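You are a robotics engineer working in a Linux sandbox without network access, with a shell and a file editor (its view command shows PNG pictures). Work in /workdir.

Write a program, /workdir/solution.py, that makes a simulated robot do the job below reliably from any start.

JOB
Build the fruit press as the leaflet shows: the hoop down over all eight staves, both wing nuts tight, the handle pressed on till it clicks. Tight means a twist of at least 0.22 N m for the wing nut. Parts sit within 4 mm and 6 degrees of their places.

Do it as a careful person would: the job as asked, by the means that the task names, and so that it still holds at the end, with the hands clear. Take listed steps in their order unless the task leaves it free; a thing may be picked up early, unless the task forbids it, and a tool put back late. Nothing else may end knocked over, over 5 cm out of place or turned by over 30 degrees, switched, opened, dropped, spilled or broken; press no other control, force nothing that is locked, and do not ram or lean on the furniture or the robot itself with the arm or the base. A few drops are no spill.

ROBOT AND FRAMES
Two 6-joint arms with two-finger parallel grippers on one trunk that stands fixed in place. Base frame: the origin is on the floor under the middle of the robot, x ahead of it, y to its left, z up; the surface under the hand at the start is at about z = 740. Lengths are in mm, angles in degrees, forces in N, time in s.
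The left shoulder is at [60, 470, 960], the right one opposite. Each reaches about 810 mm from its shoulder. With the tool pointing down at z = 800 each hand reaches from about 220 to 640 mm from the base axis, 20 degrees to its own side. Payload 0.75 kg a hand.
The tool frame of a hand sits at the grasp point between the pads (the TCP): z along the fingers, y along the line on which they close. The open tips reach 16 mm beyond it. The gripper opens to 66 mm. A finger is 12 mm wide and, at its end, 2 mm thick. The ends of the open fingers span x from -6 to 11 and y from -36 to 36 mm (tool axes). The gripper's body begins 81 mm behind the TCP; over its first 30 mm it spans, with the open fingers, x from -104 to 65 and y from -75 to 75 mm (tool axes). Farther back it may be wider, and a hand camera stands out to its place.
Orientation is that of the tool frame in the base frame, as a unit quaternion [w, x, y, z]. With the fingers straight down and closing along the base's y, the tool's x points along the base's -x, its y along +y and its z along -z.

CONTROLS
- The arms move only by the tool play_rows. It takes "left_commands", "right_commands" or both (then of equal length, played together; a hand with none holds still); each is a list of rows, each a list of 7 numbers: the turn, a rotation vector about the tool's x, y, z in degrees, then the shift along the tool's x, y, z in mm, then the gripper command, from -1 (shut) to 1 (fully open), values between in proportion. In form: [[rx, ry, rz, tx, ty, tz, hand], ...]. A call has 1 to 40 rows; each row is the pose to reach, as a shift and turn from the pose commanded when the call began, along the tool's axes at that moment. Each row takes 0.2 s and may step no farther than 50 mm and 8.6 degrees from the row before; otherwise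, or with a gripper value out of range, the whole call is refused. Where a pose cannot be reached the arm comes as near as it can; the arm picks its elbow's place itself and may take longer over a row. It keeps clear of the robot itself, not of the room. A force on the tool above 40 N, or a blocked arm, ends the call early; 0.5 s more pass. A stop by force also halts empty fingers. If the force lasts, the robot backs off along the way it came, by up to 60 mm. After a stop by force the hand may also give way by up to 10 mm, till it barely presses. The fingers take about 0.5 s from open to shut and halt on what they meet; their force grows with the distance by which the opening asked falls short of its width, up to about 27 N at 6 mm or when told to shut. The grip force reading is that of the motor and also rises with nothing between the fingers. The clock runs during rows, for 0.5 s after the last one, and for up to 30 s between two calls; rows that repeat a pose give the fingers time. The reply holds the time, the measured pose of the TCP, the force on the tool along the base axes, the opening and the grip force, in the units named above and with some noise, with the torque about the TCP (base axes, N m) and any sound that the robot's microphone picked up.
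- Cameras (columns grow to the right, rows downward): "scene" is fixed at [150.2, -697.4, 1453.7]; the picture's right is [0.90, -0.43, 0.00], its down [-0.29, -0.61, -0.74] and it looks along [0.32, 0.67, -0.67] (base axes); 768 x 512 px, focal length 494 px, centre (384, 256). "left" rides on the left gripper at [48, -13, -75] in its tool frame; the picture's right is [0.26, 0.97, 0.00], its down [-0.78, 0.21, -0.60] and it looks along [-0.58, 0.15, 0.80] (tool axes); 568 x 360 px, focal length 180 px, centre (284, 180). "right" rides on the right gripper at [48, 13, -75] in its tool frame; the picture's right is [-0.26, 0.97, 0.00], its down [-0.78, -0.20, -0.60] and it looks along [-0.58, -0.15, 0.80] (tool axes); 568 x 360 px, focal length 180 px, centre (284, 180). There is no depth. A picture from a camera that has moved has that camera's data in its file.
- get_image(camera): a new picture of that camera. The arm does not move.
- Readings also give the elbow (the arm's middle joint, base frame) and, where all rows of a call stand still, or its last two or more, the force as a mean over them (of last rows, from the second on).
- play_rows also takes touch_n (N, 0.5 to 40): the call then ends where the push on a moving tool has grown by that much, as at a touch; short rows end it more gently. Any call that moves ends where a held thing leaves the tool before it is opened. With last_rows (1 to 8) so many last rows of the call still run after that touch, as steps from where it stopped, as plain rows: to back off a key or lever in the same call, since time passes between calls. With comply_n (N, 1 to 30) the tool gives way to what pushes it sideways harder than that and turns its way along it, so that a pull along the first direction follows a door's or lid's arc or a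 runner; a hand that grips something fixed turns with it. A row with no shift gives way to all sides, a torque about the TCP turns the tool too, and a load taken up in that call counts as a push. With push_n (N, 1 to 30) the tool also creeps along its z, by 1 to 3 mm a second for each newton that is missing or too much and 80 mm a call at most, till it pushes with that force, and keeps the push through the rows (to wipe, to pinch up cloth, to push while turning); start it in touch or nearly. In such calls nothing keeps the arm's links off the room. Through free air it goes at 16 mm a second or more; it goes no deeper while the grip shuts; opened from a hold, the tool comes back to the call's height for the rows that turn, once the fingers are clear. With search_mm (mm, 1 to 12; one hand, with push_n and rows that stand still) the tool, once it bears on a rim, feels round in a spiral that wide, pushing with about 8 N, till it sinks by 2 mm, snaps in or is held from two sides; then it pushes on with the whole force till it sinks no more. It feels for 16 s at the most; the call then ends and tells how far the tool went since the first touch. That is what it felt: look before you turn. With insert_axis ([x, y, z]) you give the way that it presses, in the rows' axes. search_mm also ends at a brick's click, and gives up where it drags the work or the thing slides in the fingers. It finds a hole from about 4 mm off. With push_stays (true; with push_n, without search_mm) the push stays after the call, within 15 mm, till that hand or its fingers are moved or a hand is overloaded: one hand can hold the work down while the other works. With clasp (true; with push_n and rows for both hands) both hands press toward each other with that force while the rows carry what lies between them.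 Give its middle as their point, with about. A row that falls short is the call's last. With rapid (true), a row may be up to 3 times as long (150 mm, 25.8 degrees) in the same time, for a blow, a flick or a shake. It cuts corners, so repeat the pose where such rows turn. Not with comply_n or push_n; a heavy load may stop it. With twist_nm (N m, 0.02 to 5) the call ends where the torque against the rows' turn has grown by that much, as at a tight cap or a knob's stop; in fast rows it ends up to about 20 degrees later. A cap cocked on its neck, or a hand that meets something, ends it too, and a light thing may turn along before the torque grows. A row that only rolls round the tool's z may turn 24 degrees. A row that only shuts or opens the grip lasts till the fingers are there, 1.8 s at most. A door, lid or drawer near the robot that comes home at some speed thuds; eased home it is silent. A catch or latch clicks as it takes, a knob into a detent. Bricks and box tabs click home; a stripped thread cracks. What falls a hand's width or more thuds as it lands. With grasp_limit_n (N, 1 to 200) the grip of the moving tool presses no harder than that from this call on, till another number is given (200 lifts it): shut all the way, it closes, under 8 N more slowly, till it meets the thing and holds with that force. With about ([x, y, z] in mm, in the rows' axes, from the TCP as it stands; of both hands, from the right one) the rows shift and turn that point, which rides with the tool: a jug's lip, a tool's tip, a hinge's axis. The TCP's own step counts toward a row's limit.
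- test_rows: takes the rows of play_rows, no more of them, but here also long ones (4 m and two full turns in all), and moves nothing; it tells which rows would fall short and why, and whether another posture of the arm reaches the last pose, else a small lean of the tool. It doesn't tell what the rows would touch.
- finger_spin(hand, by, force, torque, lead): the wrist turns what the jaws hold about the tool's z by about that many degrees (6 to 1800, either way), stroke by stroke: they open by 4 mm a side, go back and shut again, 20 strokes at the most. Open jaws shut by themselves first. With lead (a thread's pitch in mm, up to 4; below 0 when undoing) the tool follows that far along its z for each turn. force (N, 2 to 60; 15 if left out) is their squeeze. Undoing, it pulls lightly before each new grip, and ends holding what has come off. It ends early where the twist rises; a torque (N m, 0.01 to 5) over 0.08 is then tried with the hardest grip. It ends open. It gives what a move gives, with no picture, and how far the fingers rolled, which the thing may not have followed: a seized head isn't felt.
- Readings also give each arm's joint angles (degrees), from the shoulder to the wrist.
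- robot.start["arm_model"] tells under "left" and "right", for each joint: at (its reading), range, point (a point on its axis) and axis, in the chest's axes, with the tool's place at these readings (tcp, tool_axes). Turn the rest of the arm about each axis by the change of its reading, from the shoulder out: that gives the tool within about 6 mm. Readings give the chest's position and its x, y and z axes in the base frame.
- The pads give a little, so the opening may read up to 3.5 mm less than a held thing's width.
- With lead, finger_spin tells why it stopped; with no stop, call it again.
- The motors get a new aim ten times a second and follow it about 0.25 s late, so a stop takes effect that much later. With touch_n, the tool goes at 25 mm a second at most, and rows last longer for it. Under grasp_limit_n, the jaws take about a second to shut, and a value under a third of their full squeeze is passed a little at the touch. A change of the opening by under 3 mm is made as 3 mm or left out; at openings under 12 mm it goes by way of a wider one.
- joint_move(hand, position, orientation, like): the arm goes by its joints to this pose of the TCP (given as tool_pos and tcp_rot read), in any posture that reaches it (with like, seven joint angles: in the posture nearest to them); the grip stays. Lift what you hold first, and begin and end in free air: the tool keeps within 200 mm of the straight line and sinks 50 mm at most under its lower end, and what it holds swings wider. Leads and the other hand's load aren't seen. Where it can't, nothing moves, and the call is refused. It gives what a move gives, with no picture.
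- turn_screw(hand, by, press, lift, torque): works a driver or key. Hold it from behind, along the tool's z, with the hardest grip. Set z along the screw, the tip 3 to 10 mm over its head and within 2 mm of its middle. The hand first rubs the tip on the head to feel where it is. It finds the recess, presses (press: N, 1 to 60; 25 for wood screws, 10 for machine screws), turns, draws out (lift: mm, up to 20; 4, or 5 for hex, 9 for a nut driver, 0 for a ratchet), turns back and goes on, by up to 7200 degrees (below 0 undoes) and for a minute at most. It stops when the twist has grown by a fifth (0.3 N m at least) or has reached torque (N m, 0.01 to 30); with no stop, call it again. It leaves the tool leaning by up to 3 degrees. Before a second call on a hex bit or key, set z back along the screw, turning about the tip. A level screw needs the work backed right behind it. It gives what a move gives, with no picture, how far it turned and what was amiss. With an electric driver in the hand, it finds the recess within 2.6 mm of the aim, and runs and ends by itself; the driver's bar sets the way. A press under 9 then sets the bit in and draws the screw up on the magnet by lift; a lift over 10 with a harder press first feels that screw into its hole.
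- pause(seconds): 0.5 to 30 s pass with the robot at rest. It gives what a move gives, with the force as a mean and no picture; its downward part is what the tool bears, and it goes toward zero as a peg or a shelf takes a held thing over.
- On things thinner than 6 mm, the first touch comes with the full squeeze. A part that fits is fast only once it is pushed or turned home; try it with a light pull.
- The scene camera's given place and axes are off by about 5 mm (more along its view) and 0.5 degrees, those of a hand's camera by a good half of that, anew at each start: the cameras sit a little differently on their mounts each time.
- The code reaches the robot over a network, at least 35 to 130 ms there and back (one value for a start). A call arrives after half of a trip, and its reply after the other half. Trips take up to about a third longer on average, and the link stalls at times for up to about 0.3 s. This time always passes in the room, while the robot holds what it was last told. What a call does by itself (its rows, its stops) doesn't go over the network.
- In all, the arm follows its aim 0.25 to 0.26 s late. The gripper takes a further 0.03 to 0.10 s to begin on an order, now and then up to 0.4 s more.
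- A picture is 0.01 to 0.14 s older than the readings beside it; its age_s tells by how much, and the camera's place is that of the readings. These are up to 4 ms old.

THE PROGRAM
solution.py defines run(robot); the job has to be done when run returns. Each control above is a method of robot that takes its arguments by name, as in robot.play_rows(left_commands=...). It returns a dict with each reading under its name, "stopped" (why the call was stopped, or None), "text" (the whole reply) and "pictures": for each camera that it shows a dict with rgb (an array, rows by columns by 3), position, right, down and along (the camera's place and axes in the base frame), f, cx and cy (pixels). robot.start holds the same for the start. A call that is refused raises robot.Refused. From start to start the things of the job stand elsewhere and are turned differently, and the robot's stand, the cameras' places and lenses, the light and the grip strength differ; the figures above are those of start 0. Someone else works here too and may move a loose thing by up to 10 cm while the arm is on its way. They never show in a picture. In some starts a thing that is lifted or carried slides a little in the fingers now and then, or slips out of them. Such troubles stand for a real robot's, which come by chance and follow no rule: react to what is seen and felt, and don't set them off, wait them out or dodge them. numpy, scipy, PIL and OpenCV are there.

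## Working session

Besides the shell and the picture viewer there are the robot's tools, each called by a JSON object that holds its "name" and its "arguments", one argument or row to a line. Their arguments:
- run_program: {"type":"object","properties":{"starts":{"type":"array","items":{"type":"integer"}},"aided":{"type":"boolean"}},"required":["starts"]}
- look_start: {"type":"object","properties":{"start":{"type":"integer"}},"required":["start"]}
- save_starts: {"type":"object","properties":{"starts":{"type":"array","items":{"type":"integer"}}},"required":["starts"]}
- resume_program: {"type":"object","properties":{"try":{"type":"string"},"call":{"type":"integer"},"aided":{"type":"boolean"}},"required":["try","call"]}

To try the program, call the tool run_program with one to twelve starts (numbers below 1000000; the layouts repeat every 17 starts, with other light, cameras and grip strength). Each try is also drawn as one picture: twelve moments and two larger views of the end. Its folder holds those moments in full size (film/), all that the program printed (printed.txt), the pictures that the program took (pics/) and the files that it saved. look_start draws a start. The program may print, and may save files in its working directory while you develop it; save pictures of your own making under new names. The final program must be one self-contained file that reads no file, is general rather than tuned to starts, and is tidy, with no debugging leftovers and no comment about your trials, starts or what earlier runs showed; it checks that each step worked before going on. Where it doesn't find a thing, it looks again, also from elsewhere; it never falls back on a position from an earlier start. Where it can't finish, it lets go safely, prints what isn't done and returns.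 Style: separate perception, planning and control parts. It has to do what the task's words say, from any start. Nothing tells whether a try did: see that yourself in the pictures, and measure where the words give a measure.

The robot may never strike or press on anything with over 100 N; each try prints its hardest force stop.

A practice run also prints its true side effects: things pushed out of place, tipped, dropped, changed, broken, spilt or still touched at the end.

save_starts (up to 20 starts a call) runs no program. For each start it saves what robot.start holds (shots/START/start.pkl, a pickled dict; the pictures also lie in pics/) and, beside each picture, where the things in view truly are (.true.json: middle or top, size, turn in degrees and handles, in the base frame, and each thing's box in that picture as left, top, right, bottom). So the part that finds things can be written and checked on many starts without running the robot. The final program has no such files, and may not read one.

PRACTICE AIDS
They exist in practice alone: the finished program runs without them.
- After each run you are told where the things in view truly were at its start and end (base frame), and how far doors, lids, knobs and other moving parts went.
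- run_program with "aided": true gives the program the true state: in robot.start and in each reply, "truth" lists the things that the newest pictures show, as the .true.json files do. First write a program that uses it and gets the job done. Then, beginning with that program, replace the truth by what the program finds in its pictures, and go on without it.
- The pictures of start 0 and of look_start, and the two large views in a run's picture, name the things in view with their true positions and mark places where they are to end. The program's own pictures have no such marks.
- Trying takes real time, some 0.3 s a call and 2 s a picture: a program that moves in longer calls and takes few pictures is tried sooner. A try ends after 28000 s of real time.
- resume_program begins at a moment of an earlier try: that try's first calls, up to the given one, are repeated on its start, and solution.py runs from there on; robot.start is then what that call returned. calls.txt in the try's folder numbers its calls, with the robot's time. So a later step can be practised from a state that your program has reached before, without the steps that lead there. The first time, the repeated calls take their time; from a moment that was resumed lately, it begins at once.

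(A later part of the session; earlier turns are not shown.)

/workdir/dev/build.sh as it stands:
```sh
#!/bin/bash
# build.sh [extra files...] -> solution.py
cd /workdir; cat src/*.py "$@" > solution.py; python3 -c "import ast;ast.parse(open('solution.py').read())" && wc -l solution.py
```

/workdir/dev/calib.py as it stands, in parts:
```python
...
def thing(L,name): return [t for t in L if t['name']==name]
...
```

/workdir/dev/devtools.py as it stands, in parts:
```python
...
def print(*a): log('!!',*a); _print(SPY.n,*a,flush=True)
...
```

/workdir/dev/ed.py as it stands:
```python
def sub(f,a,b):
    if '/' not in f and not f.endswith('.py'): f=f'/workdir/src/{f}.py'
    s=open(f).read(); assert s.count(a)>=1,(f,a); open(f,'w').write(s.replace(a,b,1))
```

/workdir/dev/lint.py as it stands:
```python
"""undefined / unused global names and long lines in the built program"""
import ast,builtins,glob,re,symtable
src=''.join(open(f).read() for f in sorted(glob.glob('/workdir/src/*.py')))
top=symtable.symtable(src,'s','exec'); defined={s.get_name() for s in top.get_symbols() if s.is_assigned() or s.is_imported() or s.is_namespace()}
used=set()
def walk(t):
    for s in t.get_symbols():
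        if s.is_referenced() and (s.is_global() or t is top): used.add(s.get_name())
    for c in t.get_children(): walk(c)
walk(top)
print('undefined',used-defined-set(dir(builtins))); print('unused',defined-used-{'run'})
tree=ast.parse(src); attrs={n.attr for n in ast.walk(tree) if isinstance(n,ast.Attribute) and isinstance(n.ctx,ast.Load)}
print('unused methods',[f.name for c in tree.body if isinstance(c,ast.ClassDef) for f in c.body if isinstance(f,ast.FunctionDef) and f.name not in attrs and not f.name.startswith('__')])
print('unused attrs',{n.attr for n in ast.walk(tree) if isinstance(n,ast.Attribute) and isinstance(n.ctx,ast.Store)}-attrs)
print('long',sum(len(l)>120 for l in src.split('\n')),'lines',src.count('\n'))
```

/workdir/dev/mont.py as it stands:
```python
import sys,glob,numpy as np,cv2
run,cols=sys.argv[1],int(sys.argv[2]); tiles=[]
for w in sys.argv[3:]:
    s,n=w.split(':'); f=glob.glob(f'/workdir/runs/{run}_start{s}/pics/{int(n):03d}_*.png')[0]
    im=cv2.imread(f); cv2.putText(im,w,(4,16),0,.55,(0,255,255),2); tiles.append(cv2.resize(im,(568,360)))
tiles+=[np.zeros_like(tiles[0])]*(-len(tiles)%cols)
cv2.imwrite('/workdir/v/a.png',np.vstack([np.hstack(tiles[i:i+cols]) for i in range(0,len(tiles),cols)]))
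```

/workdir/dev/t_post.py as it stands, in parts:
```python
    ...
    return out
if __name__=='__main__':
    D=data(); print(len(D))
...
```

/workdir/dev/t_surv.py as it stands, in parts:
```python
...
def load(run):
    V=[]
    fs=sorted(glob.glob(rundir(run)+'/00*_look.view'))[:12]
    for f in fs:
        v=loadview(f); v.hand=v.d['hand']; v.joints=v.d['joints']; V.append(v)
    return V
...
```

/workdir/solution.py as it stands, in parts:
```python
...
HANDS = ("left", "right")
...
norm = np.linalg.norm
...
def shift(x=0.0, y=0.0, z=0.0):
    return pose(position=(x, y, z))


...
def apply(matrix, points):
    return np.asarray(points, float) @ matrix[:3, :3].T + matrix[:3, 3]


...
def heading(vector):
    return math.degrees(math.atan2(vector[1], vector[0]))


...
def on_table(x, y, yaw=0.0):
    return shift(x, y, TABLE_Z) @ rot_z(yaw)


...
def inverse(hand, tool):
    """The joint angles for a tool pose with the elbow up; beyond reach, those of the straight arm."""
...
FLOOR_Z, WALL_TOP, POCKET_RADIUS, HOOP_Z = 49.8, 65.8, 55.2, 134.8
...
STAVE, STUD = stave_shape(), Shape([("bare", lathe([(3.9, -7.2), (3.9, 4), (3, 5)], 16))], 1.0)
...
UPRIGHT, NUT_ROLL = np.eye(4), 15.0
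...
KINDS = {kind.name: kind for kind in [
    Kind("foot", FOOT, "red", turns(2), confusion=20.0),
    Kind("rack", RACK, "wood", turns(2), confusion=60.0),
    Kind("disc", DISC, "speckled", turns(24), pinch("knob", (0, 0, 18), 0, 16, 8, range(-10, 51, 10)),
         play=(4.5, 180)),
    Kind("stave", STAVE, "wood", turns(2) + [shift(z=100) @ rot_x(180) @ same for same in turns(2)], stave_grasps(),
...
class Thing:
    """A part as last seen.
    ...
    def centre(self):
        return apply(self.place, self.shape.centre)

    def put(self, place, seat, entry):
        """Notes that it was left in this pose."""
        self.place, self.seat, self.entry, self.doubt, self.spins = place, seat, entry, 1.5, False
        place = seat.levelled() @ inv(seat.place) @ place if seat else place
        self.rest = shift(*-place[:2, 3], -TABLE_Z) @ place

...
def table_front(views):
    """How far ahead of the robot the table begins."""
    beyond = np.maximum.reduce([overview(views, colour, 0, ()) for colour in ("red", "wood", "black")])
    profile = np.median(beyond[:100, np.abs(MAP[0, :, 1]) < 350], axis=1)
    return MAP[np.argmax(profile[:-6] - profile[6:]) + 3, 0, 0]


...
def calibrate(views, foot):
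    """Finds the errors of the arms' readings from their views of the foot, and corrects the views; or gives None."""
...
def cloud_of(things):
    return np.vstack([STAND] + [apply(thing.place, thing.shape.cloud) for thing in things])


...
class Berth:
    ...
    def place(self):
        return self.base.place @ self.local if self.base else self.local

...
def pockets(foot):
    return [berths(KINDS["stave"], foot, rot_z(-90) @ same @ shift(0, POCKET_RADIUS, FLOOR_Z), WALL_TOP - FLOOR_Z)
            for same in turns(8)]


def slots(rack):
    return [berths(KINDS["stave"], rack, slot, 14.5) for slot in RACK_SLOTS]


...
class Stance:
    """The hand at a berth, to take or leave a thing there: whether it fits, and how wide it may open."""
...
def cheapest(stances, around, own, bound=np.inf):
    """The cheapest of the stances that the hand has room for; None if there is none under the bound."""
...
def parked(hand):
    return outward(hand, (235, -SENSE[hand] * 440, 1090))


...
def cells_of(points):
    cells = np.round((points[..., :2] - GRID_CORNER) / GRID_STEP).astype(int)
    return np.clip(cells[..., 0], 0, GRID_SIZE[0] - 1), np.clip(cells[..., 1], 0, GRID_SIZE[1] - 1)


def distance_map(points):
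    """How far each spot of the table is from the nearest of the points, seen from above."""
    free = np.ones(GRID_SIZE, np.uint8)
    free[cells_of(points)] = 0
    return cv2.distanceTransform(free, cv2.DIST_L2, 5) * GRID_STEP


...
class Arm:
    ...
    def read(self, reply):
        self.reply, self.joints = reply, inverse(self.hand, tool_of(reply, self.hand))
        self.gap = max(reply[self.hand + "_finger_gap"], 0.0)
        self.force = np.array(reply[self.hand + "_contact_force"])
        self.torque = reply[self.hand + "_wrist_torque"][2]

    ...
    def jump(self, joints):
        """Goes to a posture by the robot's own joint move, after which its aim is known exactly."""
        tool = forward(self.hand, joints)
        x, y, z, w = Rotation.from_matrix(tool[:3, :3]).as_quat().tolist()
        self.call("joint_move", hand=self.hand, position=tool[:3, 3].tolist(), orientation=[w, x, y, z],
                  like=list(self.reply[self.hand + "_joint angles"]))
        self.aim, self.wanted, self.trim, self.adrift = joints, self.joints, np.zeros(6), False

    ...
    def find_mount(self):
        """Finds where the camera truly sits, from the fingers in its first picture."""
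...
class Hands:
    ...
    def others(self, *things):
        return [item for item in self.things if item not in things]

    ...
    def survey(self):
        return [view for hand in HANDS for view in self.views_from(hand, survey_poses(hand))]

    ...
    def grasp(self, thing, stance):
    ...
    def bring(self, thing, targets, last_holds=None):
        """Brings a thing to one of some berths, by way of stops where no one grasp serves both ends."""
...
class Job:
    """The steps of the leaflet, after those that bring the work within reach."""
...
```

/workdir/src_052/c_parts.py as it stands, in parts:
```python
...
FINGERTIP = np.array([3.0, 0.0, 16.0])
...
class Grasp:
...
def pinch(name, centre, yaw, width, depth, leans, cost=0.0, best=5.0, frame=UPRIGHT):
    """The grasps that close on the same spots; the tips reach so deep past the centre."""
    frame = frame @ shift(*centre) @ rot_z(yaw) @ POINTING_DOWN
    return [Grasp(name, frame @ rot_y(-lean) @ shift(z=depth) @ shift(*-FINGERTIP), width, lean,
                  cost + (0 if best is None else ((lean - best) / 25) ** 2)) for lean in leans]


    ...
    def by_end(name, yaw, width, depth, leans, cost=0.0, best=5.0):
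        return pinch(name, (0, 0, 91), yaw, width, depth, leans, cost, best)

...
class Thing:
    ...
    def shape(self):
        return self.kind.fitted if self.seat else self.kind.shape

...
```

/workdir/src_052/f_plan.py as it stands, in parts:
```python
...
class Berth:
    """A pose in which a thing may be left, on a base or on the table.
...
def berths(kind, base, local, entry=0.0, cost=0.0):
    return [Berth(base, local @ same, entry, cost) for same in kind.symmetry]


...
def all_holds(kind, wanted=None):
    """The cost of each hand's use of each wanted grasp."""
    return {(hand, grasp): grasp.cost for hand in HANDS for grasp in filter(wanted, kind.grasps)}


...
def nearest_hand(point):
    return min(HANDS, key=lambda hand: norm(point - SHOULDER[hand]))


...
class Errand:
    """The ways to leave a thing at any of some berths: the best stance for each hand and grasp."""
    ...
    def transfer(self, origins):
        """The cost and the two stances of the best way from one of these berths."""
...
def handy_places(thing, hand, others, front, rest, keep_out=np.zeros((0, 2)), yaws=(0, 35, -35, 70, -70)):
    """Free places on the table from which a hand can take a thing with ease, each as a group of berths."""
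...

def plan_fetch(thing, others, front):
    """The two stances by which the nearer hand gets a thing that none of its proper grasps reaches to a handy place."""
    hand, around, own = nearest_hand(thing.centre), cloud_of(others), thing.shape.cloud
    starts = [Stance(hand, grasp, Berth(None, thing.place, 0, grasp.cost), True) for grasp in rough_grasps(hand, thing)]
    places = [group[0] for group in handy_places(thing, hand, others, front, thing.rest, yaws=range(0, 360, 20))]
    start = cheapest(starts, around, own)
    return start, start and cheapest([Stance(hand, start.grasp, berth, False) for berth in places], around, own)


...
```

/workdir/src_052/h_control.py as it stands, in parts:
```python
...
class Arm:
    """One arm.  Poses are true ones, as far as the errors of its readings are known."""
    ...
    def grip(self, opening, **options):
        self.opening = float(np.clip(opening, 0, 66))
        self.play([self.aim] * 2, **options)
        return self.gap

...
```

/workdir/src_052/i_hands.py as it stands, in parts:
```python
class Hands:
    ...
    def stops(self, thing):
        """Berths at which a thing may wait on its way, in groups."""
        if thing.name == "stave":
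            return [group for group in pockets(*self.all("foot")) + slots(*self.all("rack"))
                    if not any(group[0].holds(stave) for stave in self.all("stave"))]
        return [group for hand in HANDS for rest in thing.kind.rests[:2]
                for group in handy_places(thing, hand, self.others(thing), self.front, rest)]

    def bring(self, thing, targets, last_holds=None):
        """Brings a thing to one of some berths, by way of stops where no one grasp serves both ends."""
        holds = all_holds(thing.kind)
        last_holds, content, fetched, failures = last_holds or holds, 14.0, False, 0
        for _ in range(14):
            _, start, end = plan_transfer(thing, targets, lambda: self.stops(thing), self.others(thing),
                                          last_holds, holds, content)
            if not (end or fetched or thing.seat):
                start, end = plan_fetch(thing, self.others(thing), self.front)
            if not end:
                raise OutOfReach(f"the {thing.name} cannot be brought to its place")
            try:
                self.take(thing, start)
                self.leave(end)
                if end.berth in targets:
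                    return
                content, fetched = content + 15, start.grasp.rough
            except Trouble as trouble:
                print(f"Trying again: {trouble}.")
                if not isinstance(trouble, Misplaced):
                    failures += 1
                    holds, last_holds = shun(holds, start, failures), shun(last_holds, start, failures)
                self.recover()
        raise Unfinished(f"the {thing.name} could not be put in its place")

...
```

```bash
cd /workdir; cat dev/world.py | head -40; sed -n 163,170p src/c_parts.py; grep -n "^class Thing" -A30 src/*.py | cut -d- -f3- | head -48; grep -n "STOP_COST =" src/*.py; python3 - <<'EOF'
import pickle,glob
print([round(float(pickle.load(open(sorted(glob.glob(d+'/ckpt_*.pkl'))[0],'rb'))['front'])) for d in sorted(glob.glob('/workdir/runs/051_start*'))])
EOF
```

```text
NAMES={'press foot':'foot','strainer disc':'disc','stave':'stave','hoop':'hoop','press head':'head','wing nut':'nut','press handle':'handle','stave rack':'rack'}
LYING_NUT=KINDS['nut'].rests[1]
def true_place(t):
    k=NAMES[t['name']]; z=t['foot_top_z'][0]-TABLE_Z
    rest=shift(z=z) if z>1 else np.eye(4)
    if k=='nut' and t['tilt']>60: rest=LYING_NUT
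    return on_table(*t['centre'][:2],t['yaw'])@(shift(0,13.5) if k=='foot' else rest),rest
def world_from_truth(L):
    return [Thing(KINDS[NAMES[t['name']]],*true_place(t)) for t in sorted(L,key=lambda t:t['name']!='press foot') if t['name'] in NAMES]
    steep = (-60, -50, 50, 60)
    return (by_end("faces", 0, 10, 10, range(-15, 26, 5)) + by_end("faces", 0, 10, 10, (30, 35, 40), 3)
            + by_end("edges", 90, 34, 10, range(-15, 41, 5))
            + by_end("faces", 0, 10, 6, steep, 15, None) + by_end("edges", 90, 34, 2, steep, 15, None))


def nut_grasps():
    """By the tips of its wings, also when it has rolled onto one of them; or across its body."""
src/c_parts.py:237:class Thing:
    """A part as last seen.

    rest is its pose over the spot of the table that it stands on, and doubt how far off it may be.
    seat is the thing that it sits on, and entry how far it has to rise to come free of that.
    berths are those between which it was last carried.
    A nut is fast once it is tight, and spins where it sits on a post without having taken the thread.
    """

    def __init__(self, kind, place, rest=UPRIGHT, doubt=8.0):
        self.kind, self.name, self.colour = kind, kind.name, kind.colour
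        self.place, self.rest, self.doubt = place, rest, doubt
        self.seat, self.entry, self.berths = None, 0.0, []
        self.lost = self.fast = self.spins = False

    @property
    def shape(self):
        return self.kind.fitted if self.seat else self.kind.shape

    @property
    def centre(self):
        return apply(self.place, self.shape.centre)

    def put(self, place, seat, entry):
        """Notes that it was left in this pose."""
        self.place, self.seat, self.entry, self.doubt, self.spins = place, seat, entry, 1.5, False
        place = seat.levelled() @ inv(seat.place) @ place if seat else place
        self.rest = shift(*-place[:2, 3], -TABLE_Z) @ place

    def levelled(self):
        """The nearest pose in which it rests as it should."""
src/f_plan.py:7:TRAVEL_MARGIN, STOP_COST = 22.0, 5.0
[264, 262, 210, 262, 214, 210, 214, 218, 220, 260, 264, 214]
```

```bash
cd /workdir/dev; cat > t_lying.py <<'EOF'
"""t_lying.py: plan-only walk of a stave lying at many places in the scene of start 106."""
import sys,time
exec(open('/workdir/solution.py').read())
np.set_printoptions(precision=0,suppress=True)
class Dry(Hands):
    def __init__(s): s.front=262.; s.trail=[]
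    def take(s,thing,start): s.thing=thing; s.trail.append((start.hand[0],start.grasp.name,start.grasp.lean,round(start.cost)))
    def leave(s,end):
        b=end.berth; s.thing.put(end.place,b.base,b.entry)
        s.trail.append(b.base.name if b.base else (*np.round(s.thing.centre).astype(int).tolist(),round(end.cost)))
def scene(H,place,rest):
    T=lambda n,x,y,a,l=np.eye(4):Thing(KINDS[n],on_table(x,y,a)@l)
    foot,rack=T('foot',358,-11,-91,shift(0,13.5)),T('rack',529,260,-92)
    H.things=[foot,rack,T('hoop',348,-414,0),T('head',558,-281,133),T('nut',514,-414,58),T('nut',417,418,115),T('handle',668,113,172)]
    ring=pockets(foot)
    for g in sorted(slots(rack),key=lambda g:g[0].place[0,3])[:5]+[g for g in ring if min(norm(g[0].place[:2,3]-p) for p in((427,-12),(370,-66)))<12]:
        t=Thing(KINDS['stave'],g[0].place); t.put(g[0].place,g[0].base,g[0].entry); H.things.append(t)
    t=Thing(KINDS['stave'],place,rest); H.things.append(t)
    return t,min(ring,key=lambda g:norm(g[0].place[:2,3]-(370,43)))
def walk(x,y,a,k=1):
    H=Dry(); rest=KINDS['stave'].rests[k]; p=on_table(x,y,a)@rest; p=shift(*((x,y)-apply(p,STAVE.centre)[:2]))@p
    t,goal=scene(H,p,rest)
    own=apply(p,STAVE.cloud)[:,:2]; o=cloud_of(H.others(t)); o=o[o[:,2]<770]
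    if distance_map(o)[cells_of(own)].min()<6: return None
    t0=time.time()
    try: H.bring(t,goal); ok=True
    except Unfinished: ok=False
    print('ok  ' if ok else 'FAIL',(x,y,a,k),H.trail,round(time.time()-t0),'s',flush=True); return ok
if __name__=='__main__':
    if sys.argv[1]=='case':
        for c in((550,446,106),(520,100,20),(520,110,10)): walk(*c)
    else:
        r=np.random.default_rng(int(sys.argv[1])); n=0
        while n<int(sys.argv[2]): n+=walk(int(r.uniform(300,680)),int(r.uniform(-150,500)),int(r.uniform(0,180)),1+(r.random()<.15)) is not None
EOF
OMP_NUM_THREADS=1 timeout 500 python3 t_lying.py case
```

```text
FAIL (550, 446, 106, 1) [('l', 'rough', 0, 1), (545, 450, 745, 0)] 14 s
FAIL (520, 100, 20, 1) [('l', 'rough', 15, 1), (545, 450, 745, 2)] 14 s
FAIL (520, 110, 10, 1) [('l', 'rough', 15, 3), (545, 450, 745, 3)] 15 s
```

```bash
cd /workdir/dev; cat > t_lying2.py <<'EOF'
__name__='x'
exec(open('t_lying.py').read())
H=Dry(); rest=KINDS['stave'].rests[1]
def at(x,y,a):
    p=on_table(x,y,a)@rest; return shift(*((x,y)-apply(p,STAVE.centre)[:2]))@p
t,goal=scene(H,at(550,446,106),rest)
around=cloud_of(H.others(t)); holds=all_holds(t.kind,lambda g:abs(g.lean)>=50)
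for g in H.stops(t):
    e=Errand(t.kind,g,around,holds)
    print(g[0].base.name,g[0].place[:2,3],[(s.hand[0],s.grasp.name[0],s.grasp.lean,round(s.cost)) for s in e.ends])
e=Errand(t.kind,[b for g in H.stops(t) for b in g],around,holds)
for xy in((550,446),(330,330),(330,460),(520,100),(330,200),(560,-100)):
    print(xy,[ (lambda c:round(c) if c<1e9 else None)(e.transfer(berths(t.kind,None,at(*xy,a)))[0]) for a in range(0,180,15)])
print([ (np.round(apply(g[0].place,STAVE.centre)[:2]).tolist(),round(g[0].cost,1)) for g in handy_places(t,'left',H.others(t),H.front,rest,yaws=(0,))])
EOF
OMP_NUM_THREADS=1 timeout 500 python3 t_lying2.py
```

```text
foot [410. -51.] [('r', 'e', 60, 20), ('r', 'e', 50, 20), ('r', 'e', -50, 21), ('r', 'e', -60, 22)]
foot [411.  27.] [('l', 'e', 50, 27), ('l', 'e', -50, 28), ('l', 'e', 60, 30), ('l', 'e', -60, 32)]
foot [372.  44.] [('r', 'f', 50, 16), ('l', 'f', 50, 16), ('r', 'f', 60, 17), ('l', 'f', 60, 17), ('l', 'e', 60, 18), ('l', 'e', 50, 20), ('l', 'e', -50, 20)]
foot [333.  28.] [('r', 'f', 50, 20), ('r', 'f', -50, 22)]
foot [316. -10.] [('r', 'e', 50, 19), ('l', 'e', 50, 19)]
foot [332. -50.] [('l', 'f', 50, 20), ('l', 'f', -50, 21), ('l', 'f', 60, 21), ('r', 'f', 50, 22), ('r', 'f', -50, 23), ('r', 'e', 50, 26), ('r', 'e', -50, 27)]
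rack [555. 294.] [('l', 'f', 50, 16), ('l', 'f', -50, 16), ('l', 'f', -60, 17), ('l', 'f', 60, 17), ('l', 'e', -50, 21)]
rack [605. 292.] [('l', 'f', -50, 16), ('l', 'f', 50, 16), ('l', 'f', -60, 17), ('l', 'f', 60, 17)]
rack [603. 222.] [('l', 'f', -50, 16), ('l', 'f', 50, 16), ('l', 'f', 60, 17), ('l', 'f', -60, 17)]
(550, 446) [19, 19, 20, 20, 23, None, None, None, 26, None, 33, 19]
(330, 330) [19, 21, 23, None, None, None, None, None, None, 19, 19, 19]
(330, 460) [19, 19, 20, 35, 19, 19, 19, 19, 19, 19, 19, 19]
(520, 100) [None, None, None, None, None, None, None, None, None, None, None, None]
(330, 200) [21, 24, None, None, None, None, None, None, None, None, None, 20]
(560, -100) [None, None, None, None, None, None, None, None, None, None, None, None]
[([545.0, 450.0], np.float64(0.0)), ([500.0, 510.0], np.float64(1.3)), ([350.0, 285.0], np.float64(3.9)), ([350.0, 195.0], np.float64(4.6)), ([350.0, 510.0], np.float64(6.2)), ([350.0, 360.0], np.float64(6.5)), ([425.0, 510.0], np.float64(7.0))]
```

```bash
cd /workdir/dev; cat > e_tmp.py <<'EOF'
from ed import sub
sub('f_plan','''def plan_fetch(thing, others, front):
    """The two stances by which the nearer hand gets a thing that none of its proper grasps reaches to a handy place."""
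    hand, around, own = nearest_hand(thing.centre), cloud_of(others), thing.shape.cloud
''','''def plan_fetch(thing, onward, others, front):
    """The two stances by which the nearer hand gets a thing that none of its proper grasps reaches to a handy place.

    From that place a proper grasp has to lead on to one of the onward berths.
    """
    hand, around, own = nearest_hand(thing.centre), cloud_of(others), thing.shape.cloud
    errand = Errand(thing.kind, onward, around, all_holds(thing.kind))
''')
sub('f_plan','''    places = [group[0] for group in handy_places(thing, hand, others, front, thing.rest, yaws=range(0, 360, 20))]
''','''    places = [Berth(None, group[0].place, 0, group[0].cost + errand.transfer(group)[0])
              for group in handy_places(thing, hand, others, front, thing.rest, yaws=range(0, 360, 20))]
''')
sub('i_hands','last_holds, content, fetched, failures = last_holds or holds, 14.0, False, 0','last_holds, content, fetches, failures = last_holds or holds, 14.0, 0, 0')
sub('i_hands','''            if not (end or fetched or thing.seat):
                start, end = plan_fetch(thing, self.others(thing), self.front)
''','''            if not (end or thing.seat) and fetches < 2:
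                start, end = plan_fetch(thing, sum(self.stops(thing), targets), self.others(thing), self.front)
''')
sub('i_hands','content, fetched = content + 15, start.grasp.rough','content, fetches = content + 15, fetches + 1 if start.grasp.rough else 0')
EOF
python3 e_tmp.py; ./build.sh; python3 lint.py; export OMP_NUM_THREADS=1; timeout 200 python3 t_lying.py case; (timeout 420 python3 t_lying.py 1 16 > /tmp/l1.txt &  timeout 420 python3 t_lying.py 2 16 > /tmp/l2.txt; wait); cat /tmp/l1.txt /tmp/l2.txt | tr -d "' " | cut -c1-170
```

```text
2400 solution.py
undefined set()
unused set()
unused methods []
unused attrs set()
long 0 lines 2400
ok   (550, 446, 106, 1) [('l', 'rough', 0, 1), (545, 450, 745, 23), ('l', 'edges', 60, 3), 'foot'] 22 s
ok   (520, 100, 20, 1) [('l', 'rough', 15, 1), (545, 450, 745, 26), ('l', 'edges', 60, 3), 'foot'] 22 s
ok   (520, 110, 10, 1) [('l', 'rough', 15, 3), (545, 450, 745, 27), ('l', 'edges', 60, 3), 'foot'] 22 s
ok(494,467,25,1)[(l,edges,60,2),foot]3s
ok(418,125,148,1)[(l,rough,0,5),(545,450,745,26),(l,edges,60,3),foot]22s
ok(508,-132,135,1)[(r,rough,0,1),(365,-240,745,29),(r,edges,60,4),foot,(r,faces,20,2),foot]22s
ok(350,112,36,1)[(l,rough,0,8),(545,450,745,28),(l,edges,60,3),foot]22s
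ok(585,32,87,1)[(l,rough,35,4),(545,450,745,27),(l,edges,60,3),foot]21s
ok(361,480,92,2)[(l,faces,50,1),foot]3s
ok(315,193,82,2)[(l,faces,50,2),foot]3s
ok(543,404,106,1)[(l,rough,0,1),(545,450,745,24),(l,edges,60,3),foot]22s
ok(356,382,122,1)[(l,edges,60,1),foot]3s
ok(624,409,157,1)[(l,rough,0,2),(545,450,745,24),(l,edges,60,3),foot]22s
ok(404,-145,116,1)[(r,rough,0,12),(365,-240,745,30),(r,edges,60,4),foot,(r,faces,20,2),foot]25s
ok(617,33,38,1)[(l,edges,-60,2),foot,(l,faces,10,0),foot]4s
ok(605,476,27,1)[(l,edges,60,2),foot]3s
ok(555,447,148,1)[(l,rough,0,1),(545,450,745,24),(l,edges,60,3),foot]24s
ok(550,9,138,1)[(l,rough,35,13),(545,450,745,31),(l,edges,60,3),foot]22s
ok(615,-109,148,1)[(r,rough,30,2),(365,-240,745,33),(r,edges,-50,4),foot,(l,faces,20,0),foot]26s
ok(558,402,115,1)[(l,rough,0,1),(545,450,745,24),(l,edges,60,3),foot]23s
ok(563,70,94,1)[(l,rough,30,3),(545,450,745,26),(l,edges,60,3),foot]21s
ok(338,-124,126,1)[(r,rough,15,8),(365,-240,745,30),(r,edges,60,4),foot,(r,faces,20,2),foot]25s
ok(641,392,69,1)[(l,edges,60,6),foot]3s
FAIL(365,-32,108,2)[]21s
ok(307,391,17,1)[(l,edges,60,2),foot]3s
ok(666,-2,124,1)[(r,rough,50,24),(545,-540,745,37),(r,edges,50,4),foot,(l,edges,0,0),foot]21s
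ok(420,-118,70,1)[(r,rough,0,9),(365,-240,745,32),(r,edges,60,4),foot,(r,faces,20,2),foot]26s
ok(498,-145,26,1)[(r,rough,0,1),(365,-240,745,29),(r,edges,60,4),foot,(r,faces,20,2),foot]25s
ok(645,475,10,1)[(l,edges,60,5),foot]3s
ok(601,-115,175,1)[(r,rough,30,5),(545,-540,745,33),(r,edges,-50,4),foot,(l,faces,20,0),foot]25s
ok(601,113,175,1)[(l,rough,30,8),(545,450,745,28),(l,edges,60,3),foot]24s
ok(667,-121,158,1)[(r,rough,40,4),(470,-555,745,33),(r,edges,50,4),foot,(l,edges,0,0),foot]24s
ok(571,-24,98,1)[(r,rough,30,6),(365,-240,745,32),(r,edges,60,4),foot,(r,faces,20,2),foot]26s
ok(340,-147,163,1)[(r,edges,60,7),foot,(r,faces,20,2),foot]6s
ok(344,479,169,1)[(l,edges,60,2),foot]3s
```

```bash
cd /workdir/dev; cat > t_far.py <<'EOF'
import sys; side=int(sys.argv[1]); __name__='x'
exec(open('t_lying.py').read())
cases=[('handle',760,227,-88,0),('handle',790,400,20,0),('nut',770,330,30,1),('nut',700,-90,171,1),('nut',560,90,100,1),('disc',740,-200,0,0),('hoop',760,-430,0,0),('head',760,-420,60,0)]
for n,x,y,a,k in cases[side::2]:
    H=Dry(); scene(H,on_table(900,600,0),UPRIGHT); H.things.pop()
    H.things=[t for t in H.things if t.name!=n and norm(t.centre[:2]-(x,y))>120]
    rest=KINDS[n].rests[k]; t=Thing(KINDS[n],on_table(x,y,a)@rest,rest); H.things.append(t); t0=time.time()
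    s,e=plan_fetch(t,sum(H.stops(t),[]),H.others(t),H.front); t1=time.time()-t0
    old=[g[0] for g in handy_places(t,nearest_hand(t.centre),H.others(t),H.front,t.rest,yaws=range(0,360,20))]
    o=s and cheapest([Stance(s.hand,s.grasp,b,False) for b in old],cloud_of(H.others(t)),t.shape.cloud)
    f=lambda e:e and (np.round(apply(e.place,t.shape.centre)[:2]).tolist(),round(heading(e.place[:2,0])),round(e.cost))
    print(n,x,y,'start',s and round(s.cost),'new',f(e),'old',f(o),round(t1),'s',flush=True)
EOF
export OMP_NUM_THREADS=1; timeout 550 python3 t_far.py 0 & timeout 550 python3 t_far.py 1; wait; cd ..; cp -r src src_062; cp solution.py final_062.py; cat src/*.py | cmp - solution.py && echo "final build in place"
```

```text
handle 760 227 start 7 new ([545.0, 450.0], -112, 6) old ([545.0, 450.0], -112, 4) 8 s
handle 790 400 start 15 new ([545.0, 450.0], -52, 11) old ([500.0, 510.0], -45, 7) 8 s
nut 700 -90 start None new None old None 48 s
nut 770 330 start 8 new ([470.0, 420.0], -97, 6) old ([470.0, 420.0], -97, 3) 49 s
disc 740 -200 start 21 new ([560.0, -525.0], -96, 13) old ([560.0, -525.0], -96, 4) 14 s
nut 560 90 start 2 new ([545.0, 420.0], -96, 5) old ([350.0, 270.0], -125, 2) 46 s
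hoop 760 -430 start 7 new ([380.0, -330.0], -66, 4) old ([380.0, -330.0], -66, 2) 8 s
head 760 -420 start 2 new ([515.0, -240.0], 117, 13) old ([515.0, -240.0], 117, 5) 42 s
final build in place
```

{"name": "run_program", "arguments": {
  "starts": [106],
  "aided": false
}}

```text
start 106: the program ran to its end; ended at 1609 s after 1170 calls; force stops 0; side effects: none; picture: runs/062_start106/film.png
truly, at the start (base frame, mm): press foot middle [495.0, -9.0, 845.0], turned -92.0 degrees; strainer disc middle [319.0, -209.0, 753.0], turned -127.0 degrees; stave middle [455.0, 297.0, 802.0], turned -92.0 degrees; stave middle [505.0, 295.0, 802.0], turned -92.0 degrees; stave middle [555.0, 294.0, 802.0], turned -92.0 degrees; stave middle [605.0, 292.0, 802.0], turned -92.0 degrees; stave middle [453.0, 227.0, 802.0], turned -92.0 degrees; stave middle [503.0, 225.0, 802.0], turned -92.0 degrees; stave middle [553.0, 224.0, 802.0], turned -92.0 degrees; stave middle [603.0, 222.0, 802.0], turned -92.0 degrees; hoop middle [348.0, -414.0, 749.0], turned -89.0 degrees; press head middle [558.0, -281.0, 800.0], turned 133.0 degrees; wing nut middle [423.0, 152.0, 749.0], turned 138.0 degrees; wing nut middle [368.0, 231.0, 749.0], turned 169.0 degrees; press handle middle [668.0, 113.0, 751.0], turned 172.0 degrees; stave rack middle [529.0, 260.0, 753.0], turned -92.0 degrees
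truly, at the end (base frame, mm): press foot middle [351.0, 3.0, 845.0], turned -84.0 degrees; strainer disc middle [363.0, 4.0, 803.0], turned 19.0 degrees; stave middle [407.0, -30.0, 840.0], turned -129.0 degrees; stave middle [419.0, 10.0, 840.0], turned -84.0 degrees; stave middle [400.0, 47.0, 840.0], turned -40.0 degrees; stave middle [331.0, -38.0, 840.0], turned 141.0 degrees; stave middle [310.0, 0.0, 840.0], turned -84.0 degrees; stave middle [371.0, -50.0, 840.0], turned -174.0 degrees; hoop middle [364.0, 5.0, 885.0], turned 91.0 degrees; press head middle [364.0, 5.0, 935.0], turned 96.0 degrees; wing nut middle [375.0, -95.0, 950.0], turned 23.0 degrees; wing nut middle [355.0, 104.0, 950.0], turned -137.0 degrees; press handle middle [364.0, 5.0, 993.0], turned -85.0 degrees
Trying again: the nut lies otherwise than it seemed.
Trying again: the nut lies otherwise than it seemed.
Trying again: the nut lies otherwise than it seemed.
Trying again: stopped in row 1 (left hand): the held thing left the tool; the commanded pose is now the measured one.
The press is built.
```

```bash
cd /workdir; cmp solution.py final_062.py && echo same
cat > dev/from_lying.py <<'EOF'


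def run(robot):
    class Wrap:
        Refused = robot.Refused
        def __getattr__(s, n): return getattr(robot, n)
    w = Wrap(); w.start = dict(robot.start)
    w.start["pictures"] = {h: robot.get_image(camera=h)["pictures"][h] for h in HANDS}
    job = Job(w); H = job.hands
    for arm in H.arms.values():
        arm.find_mount(); arm.jump(inverse(arm.hand, parked(arm.hand)))
    T = lambda n, x, y, a, l=np.eye(4): Thing(KINDS[n], on_table(x, y, a) @ l)
    foot, rack = T("foot", 358, -11, -91, shift(0, 13.5)), T("rack", 528, 260, -92)
    H.things = [foot, rack, T("hoop", 348, -414, 0), T("head", 558, -281, 133), T("nut", 514, -414, 58), T("nut", 417, 418, 115), T("handle", 668, 113, 172)]
    at = lambda G, P: [g for g in G if min(norm(g[0].place[:2, 3] - p) for p in P) < 12]
    for g in at(slots(rack), [(454, 297), (504, 296), (554, 294), (452, 227), (502, 226)]) + at(pockets(foot), [(427, -12), (370, -66)]):
        t = Thing(KINDS["stave"], g[0].place); t.put(g[0].place, g[0].base, g[0].entry); H.things.append(t)
    d = Thing(KINDS["disc"], foot.place); d.put(foot.place @ shift(z=FLOOR_Z), foot, 0); H.things.append(d)
    rest = KINDS["stave"].rests[1]; p = on_table(550, 446, 106) @ rest
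    stave = Thing(KINDS["stave"], shift(*((550, 446) - apply(p, STAVE.centre)[:2])) @ p, rest); H.things.append(stave)
    views = H.survey(); errors = calibrate(views, foot); H.front = table_front(views)
    for hand in HANDS: H.arms[hand].errors = errors[hand]
    take = H.take
    H.take = lambda t, s: (print("take", s.hand, s.grasp.name, s.grasp.lean, t.centre.round(), round(heading(t.place[:2, 0]))), take(t, s))
    goal = at(pockets(foot), [(371, 44)])[0]
    job.steps = [(lambda: H.bring(stave, goal), "the lying stave")]
    job.run()
EOF
dev/build.sh dev/from_lying.py
```

```text
same
2427 solution.py
```

{"name": "resume_program", "arguments": {
  "try": "061_start106",
  "call": 495,
  "aided": true
}}

```text
start 106: the program ran to its end; ended at 961 s after 156 calls; force stops 0; side effects: none; picture: runs/063_start106/film.png
truly, at the start (base frame, mm): press foot middle [495.0, -9.0, 845.0], turned -92.0 degrees; strainer disc middle [319.0, -209.0, 753.0], turned -127.0 degrees; stave middle [455.0, 297.0, 802.0], turned -92.0 degrees; stave middle [505.0, 295.0, 802.0], turned -92.0 degrees; stave middle [555.0, 294.0, 802.0], turned -92.0 degrees; stave middle [605.0, 292.0, 802.0], turned -92.0 degrees; stave middle [453.0, 227.0, 802.0], turned -92.0 degrees; stave middle [503.0, 225.0, 802.0], turned -92.0 degrees; stave middle [553.0, 224.0, 802.0], turned -92.0 degrees; stave middle [603.0, 222.0, 802.0], turned -92.0 degrees; hoop middle [348.0, -414.0, 749.0], turned -89.0 degrees; press head middle [558.0, -281.0, 800.0], turned 133.0 degrees; wing nut middle [423.0, 152.0, 749.0], turned 138.0 degrees; wing nut middle [368.0, 231.0, 749.0], turned 169.0 degrees; press handle middle [668.0, 113.0, 751.0], turned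 172.0 degrees; stave rack middle [529.0, 260.0, 753.0], turned -92.0 degrees
truly, at the end (base frame, mm): press foot middle [358.0, -11.0, 845.0], turned -91.0 degrees; strainer disc middle [370.0, -12.0, 803.0], turned 26.0 degrees; stave middle [454.0, 297.0, 802.0], turned -92.0 degrees; stave middle [504.0, 296.0, 802.0], turned -92.0 degrees; stave middle [554.0, 294.0, 802.0], turned -92.0 degrees; stave middle [427.0, -12.0, 840.0], turned -91.0 degrees; stave middle [452.0, 227.0, 802.0], turned -92.0 degrees; stave middle [502.0, 226.0, 802.0], turned -92.0 degrees; stave middle [373.0, 44.0, 840.0], turned 179.0 degrees; stave middle [370.0, -66.0, 840.0], turned 178.0 degrees; hoop middle [348.0, -414.0, 749.0], turned -89.0 degrees; press head middle [558.0, -281.0, 800.0], turned 133.0 degrees; wing nut middle [514.0, -414.0, 751.0], turned 58.0 degrees; wing nut middle [417.0, 418.0, 751.0], turned 115.0 degrees; press handle middle [668.0, 113.0, 751.0], turned 172.0 degrees
take left rough 0 [550. 446. 745.] 106
take left edges 60 [546. 450. 745.] 47
Trying again: the fingers did not get the stave.
take left edges 60 [547. 448. 745.] 48
Trying again: the fingers did not get the stave.
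take left edges -50 [547. 448. 745.] 48
The press is built.
```

```bash
cd /workdir; dev/build.sh; cmp solution.py final_062.py && echo "final build restored"
```

```text
2400 solution.py
final build restored
```

```bash
cd /workdir; cmp solution.py final_062.py && echo same; ls runs/063_start106/pics | grep png | sort -n | tr '\n' ' ' | sed 's/_left.png/l/g;s/_right.png/r/g'; echo; grep -n "    def grasp" -A52 src/i_hands.py; grep -n "    def take" -A26 src/i_hands.py
```

```text
same
535l 536r 540l 542l 544l 546l 548l 550l 553r 555r 557r 559r 561r 563r 567l 569l 580l 582l 583l 585l 598l 601l 604l 621l 623l 625l 628l 631l 648l 650l 652l 654l 657l 669l 671l 673l 677l 687l 693l 
133:    def grasp(self, thing, stance):
134-        arm, grasp = self.arms[stance.hand], stance.grasp
135-        self.approach(thing, stance)
136-        arm.ease()
137-        if arm.grip(0) < 3 or not grasp.rough and abs(arm.gap - grasp.width) > 4.5:
138-            thing.doubt, thing.lost = 8.0, arm.gap < 3 and not thing.seat
139-            arm.release(stance.opening)
140-            raise Trouble(f"the fingers did not get the {thing.name}")
141-        offset = twist(inv(arm.tool) @ thing.place @ grasp.tool) * (grasp.give > 0.5) * (not grasp.rough)
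142-        arm.load, arm.grasp, arm.held = thing, grasp, untwist(offset) @ inv(grasp.tool)
143-
144-    def take(self, thing, stance):
145-        arm = self.arms[stance.hand]
146-        self.grasp(thing, stance)
147-        thing.seat, thing.entry, thing.berths = None, 0.0, [stance.berth]
148-        arm.lift(stance.berth.lift)
149-
150-    def sight(self, arm, view, slacks):
151-        """Finds how the held thing sits in the fingers, as it may have slid."""
152-        arm.load.place = view.tool @ arm.held
153-        fit = track_held(view, arm.load, arm.held, arm.grasp.give, nearby(arm.load, self.things), slacks)
154-        if fit.shows(0.36) and not arm.grasp.rough:
155-            arm.held = inv(view.tool) @ fit.place
156-
157-    def inspect(self, arm, goal):
158-        """Looks at the held thing here, and again where it stands out well on the way to a goal."""
159-        view = arm.look()
160-        self.sight(arm, view, (1, 3))
161-        self.travel(arm, plain_pose(view, arm.load, arm.held, goal @ inv(arm.held), arm.solid,
162-                                    self.others(arm.load), self.front))
163-        self.sight(arm, arm.look(), (1, 3))
164-
165-    def aim(self, arm, berth, slacks=(0.12, 1)):
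166-        """Looks at the base that the held thing is to go on, and at that thing; tells whether the base shows."""
167-        view = arm.look()
168-        rest = copy.copy(view)
169-        rest.hidden = view.hidden | view.covered([(arm.load.shape, view.tool @ arm.held)], 3)
170-        shown = berth.base is None or self.observe(rest, berth.base, arm)
171-        if shown and berth.mark:
172-            berth.local = berth.local @ shift(*track_mark(rest, berth.mark, berth.place))
173-        self.sight(arm, view, slacks)
174-        return shown
175-
176-    def enter(self, arm, stance, nudge):
177-        """Lowers the held thing till it stands or the base guides it; tells whether it got so far."""
178-        berth, lips = stance.berth, arm.load.kind.lips
179-
180-        def place_at(height):
181-            return shift(z=height) @ berth.place @ nudge @ stance.tilt
182-
183-        self.inspect(arm, place_at(berth.lift))
184-        if norm(twist(inv(arm.tool @ arm.held) @ place_at(berth.lift))) > 15:
185-            self.travel(arm, place_at(berth.lift) @ inv(arm.held))
144:    def take(self, thing, stance):
145-        arm = self.arms[stance.hand]
146-        self.grasp(thing, stance)
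147-        thing.seat, thing.entry, thing.berths = None, 0.0, [stance.berth]
148-        arm.lift(stance.berth.lift)
149-
150-    def sight(self, arm, view, slacks):
151-        """Finds how the held thing sits in the fingers, as it may have slid."""
152-        arm.load.place = view.tool @ arm.held
153-        fit = track_held(view, arm.load, arm.held, arm.grasp.give, nearby(arm.load, self.things), slacks)
154-        if fit.shows(0.36) and not arm.grasp.rough:
155-            arm.held = inv(view.tool) @ fit.place
156-
157-    def inspect(self, arm, goal):
158-        """Looks at the held thing here, and again where it stands out well on the way to a goal."""
159-        view = arm.look()
160-        self.sight(arm, view, (1, 3))
161-        self.travel(arm, plain_pose(view, arm.load, arm.held, goal @ inv(arm.held), arm.solid,
162-                                    self.others(arm.load), self.front))
163-        self.sight(arm, arm.look(), (1, 3))
164-
165-    def aim(self, arm, berth, slacks=(0.12, 1)):
166-        """Looks at the base that the held thing is to go on, and at that thing; tells whether the base shows."""
167-        view = arm.look()
168-        rest = copy.copy(view)
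169-        rest.hidden = view.hidden | view.covered([(arm.load.shape, view.tool @ arm.held)], 3)
170-        shown = berth.base is None or self.observe(rest, berth.base, arm)
```

```bash
cd /workdir/dev; python3 mont.py 063 3 106:601 106:604 106:621 106:654 106:657 106:669; grep -n "    def approach" -A44 ../src/i_hands.py
```

```text
101:    def approach(self, thing, stance):
102-        """Brings the open fingers round a thing, looking at it on the way."""
103-        arm, grasp = self.arms[stance.hand], stance.grasp
104-        same = min(thing.kind.symmetry, key=lambda same: norm(turn_of(inv(thing.place @ same) @ stance.place)))
105-        thing.place, thing.rest, centre = thing.place @ same, thing.rest @ same, thing.centre
106-
107-        def tool_at(back):
108-            place = shift(*thing.centre - centre) @ stance.place if grasp.rough else thing.place
109-            return place @ grasp.tool @ shift(z=-back)
110-
111-        arm.opening = stance.opening
112-        self.travel(arm, tool_at(55))
113-        for back in (55, 25):
114-            if back < 55:
115-                arm.settle(tool_at(back), across=2.5, upward=5, tries=2)
116-            view = arm.look()
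117-            seat_shown = not thing.seat or self.observe(view, thing.seat, arm)
118-            if not self.observe(view, thing, arm):
119-                thing.lost = True
120-                self.lose(None if seat_shown else thing.seat)
121-                raise Misplaced(f"the {thing.name} is not where it was")
122-            change = twist(inv(stance.tool) @ tool_at(0))
123-            if norm(change[:3]) > 20 or norm(change[3:]) > 14:
124-                raise Misplaced(f"the {thing.name} lies otherwise than it seemed")
125-        arm.settle(tool_at(10), across=2.0, upward=4, tries=3)
126-        arm.probe(tool_at(10), tool_at(0))
127-        if not arm.touching:
128-            arm.settle(tool_at(0), across=1.5, upward=1.5, tries=4)
129-        if norm(arm.miss(tool_at(0))) > 4.5:
130-            thing.doubt = 6.0
131-            raise Trouble(f"the fingers do not get round the {thing.name}")
132-
133-    def grasp(self, thing, stance):
134-        arm, grasp = self.arms[stance.hand], stance.grasp
135-        self.approach(thing, stance)
136-        arm.ease()
137-        if arm.grip(0) < 3 or not grasp.rough and abs(arm.gap - grasp.width) > 4.5:
138-            thing.doubt, thing.lost = 8.0, arm.gap < 3 and not thing.seat
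139-            arm.release(stance.opening)
140-            raise Trouble(f"the fingers did not get the {thing.name}")
141-        offset = twist(inv(arm.tool) @ thing.place @ grasp.tool) * (grasp.give > 0.5) * (not grasp.rough)
142-        arm.load, arm.grasp, arm.held = thing, grasp, untwist(offset) @ inv(grasp.tool)
143-
144-    def take(self, thing, stance):
145-        arm = self.arms[stance.hand]
```

View /workdir/v/a.png

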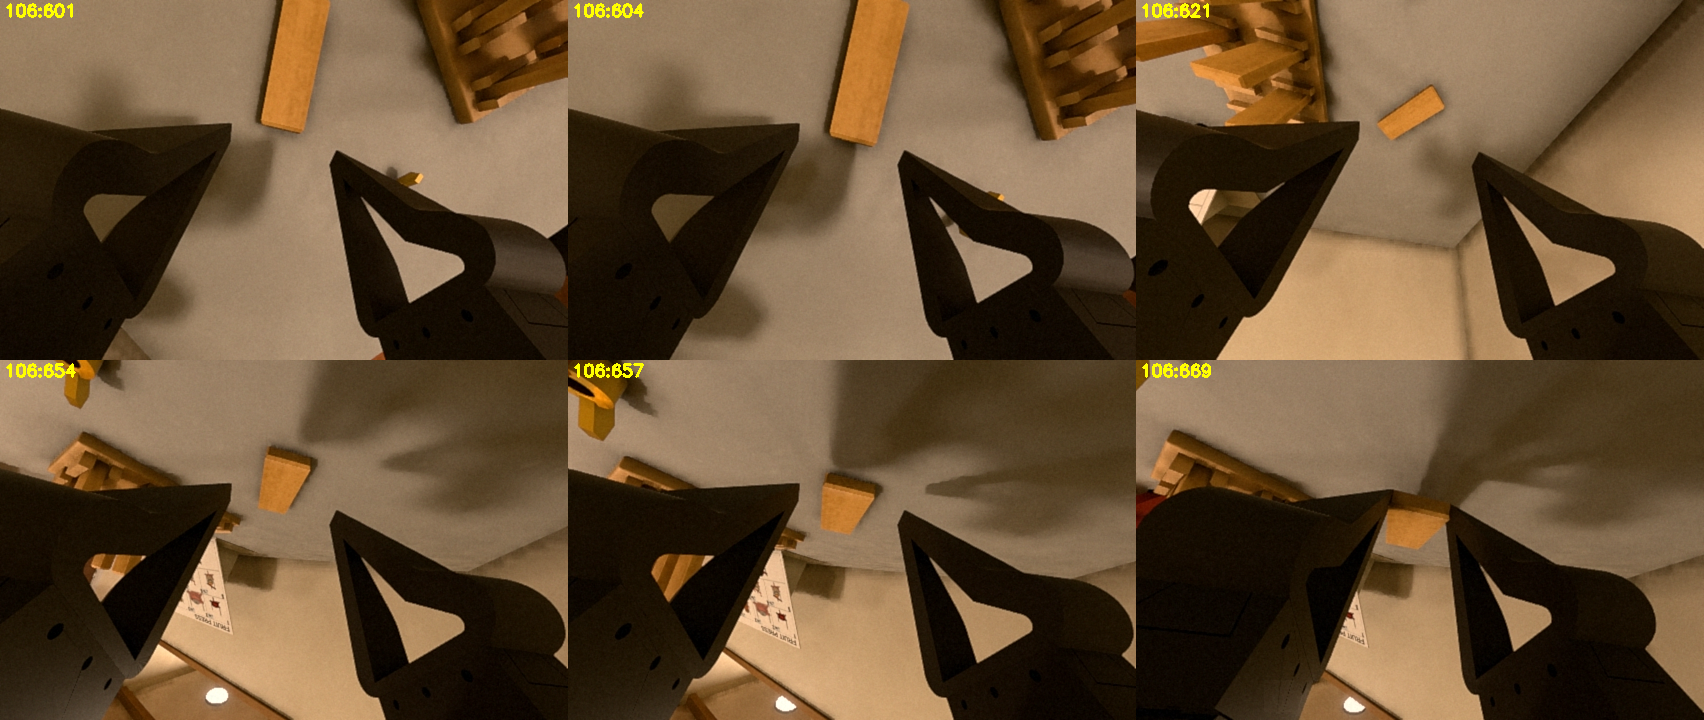

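```bash
cd /workdir; grep -n "def clearance" -A16 src/*.py | cut -d- -f3-; grep -n "^FINGERTIP" src/*.py; cd dev; cat > e_tmp.py <<'EOF'
from ed import sub
sub('c_parts','''    def by_end(name, yaw, width, depth, leans, cost=0.0, best=5.0):
        return pinch(name, (0, 0, 91), yaw, width, depth, leans, cost, best)

    steep = (-60, -50, 50, 60)
    return (by_end("faces", 0, 10, 10, range(-15, 26, 5)) + by_end("faces", 0, 10, 10, (30, 35, 40), 3)
            + by_end("edges", 90, 34, 10, range(-15, 41, 5))
            + by_end("faces", 0, 10, 6, steep, 15, None) + by_end("edges", 90, 34, 2, steep, 15, None))
''','''    end, steep = (0, 0, 91), (-60, -50, 50, 60)
    return (pinch("faces", end, 0, 10, 10, range(-15, 26, 5)) + pinch("faces", end, 0, 10, 10, (30, 35, 40), 3)
            + pinch("edges", end, 90, 34, 10, range(-15, 41, 5))
            + pinch("faces", end, 0, 10, 6, steep, 15, None) + pinch("edges", (0, 0, 86), 90, 34, 3.5, steep, 15, None))
''')
EOF
python3 e_tmp.py; ./build.sh; python3 lint.py | tail -n 1; OMP_NUM_THREADS=1 python3 t_lying.py case
python3 - <<'EOF'
s=open('from_lying.py').read()
if 'grip =' not in s:
    s=s.replace('    goal = at(','''    grip = Arm.grip
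    def told(a, o, **k):
        r = grip(a, o, **k)
        if o == 0: print("  shut: gap", a.gap, "tip", apply(a.tool, FINGERTIP).round(1), "stave", stave.centre.round(1), "F", a.force)
        return r
    Arm.grip = told
    goal = at(''')
    open('from_lying.py','w').write(s)
EOF
cd ..; dev/build.sh dev/from_lying.py
```

```text
src/b_shapes.py:105:    def clearance(self, place, cloud, limit):
        corners = apply(place, self.corners)
        result = min(limit, (corners[:, 2] - self.margins).min() - TABLE_Z + 4)
        border = limit + self.margins.max()
        near = cloud[((cloud > corners.min(0) - border) & (cloud < corners.max(0) + border)).all(1)]
        if len(near):
            heights = self.planes[:, :3] @ apply(inv(place), near).T.astype(np.float32) + self.planes[:, 3:]
            result = min(result, heights.reshape(-1, 6, len(near)).max(1).min())
        return float(result)
src/c_parts.py:43:FINGERTIP = np.array([3.0, 0.0, 16.0])
2397 solution.py
long 0 lines 2397
ok   (550, 446, 106, 1) [('l', 'rough', 0, 1), (545, 450, 745, 25), ('l', 'edges', 60, 4), 'foot'] 23 s
ok   (520, 100, 20, 1) [('l', 'rough', 15, 1), (545, 450, 745, 27), ('l', 'edges', 60, 4), 'foot'] 22 s
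ok   (520, 110, 10, 1) [('l', 'rough', 15, 3), (545, 450, 745, 29), ('l', 'edges', 60, 4), 'foot'] 22 s
2430 solution.py
```

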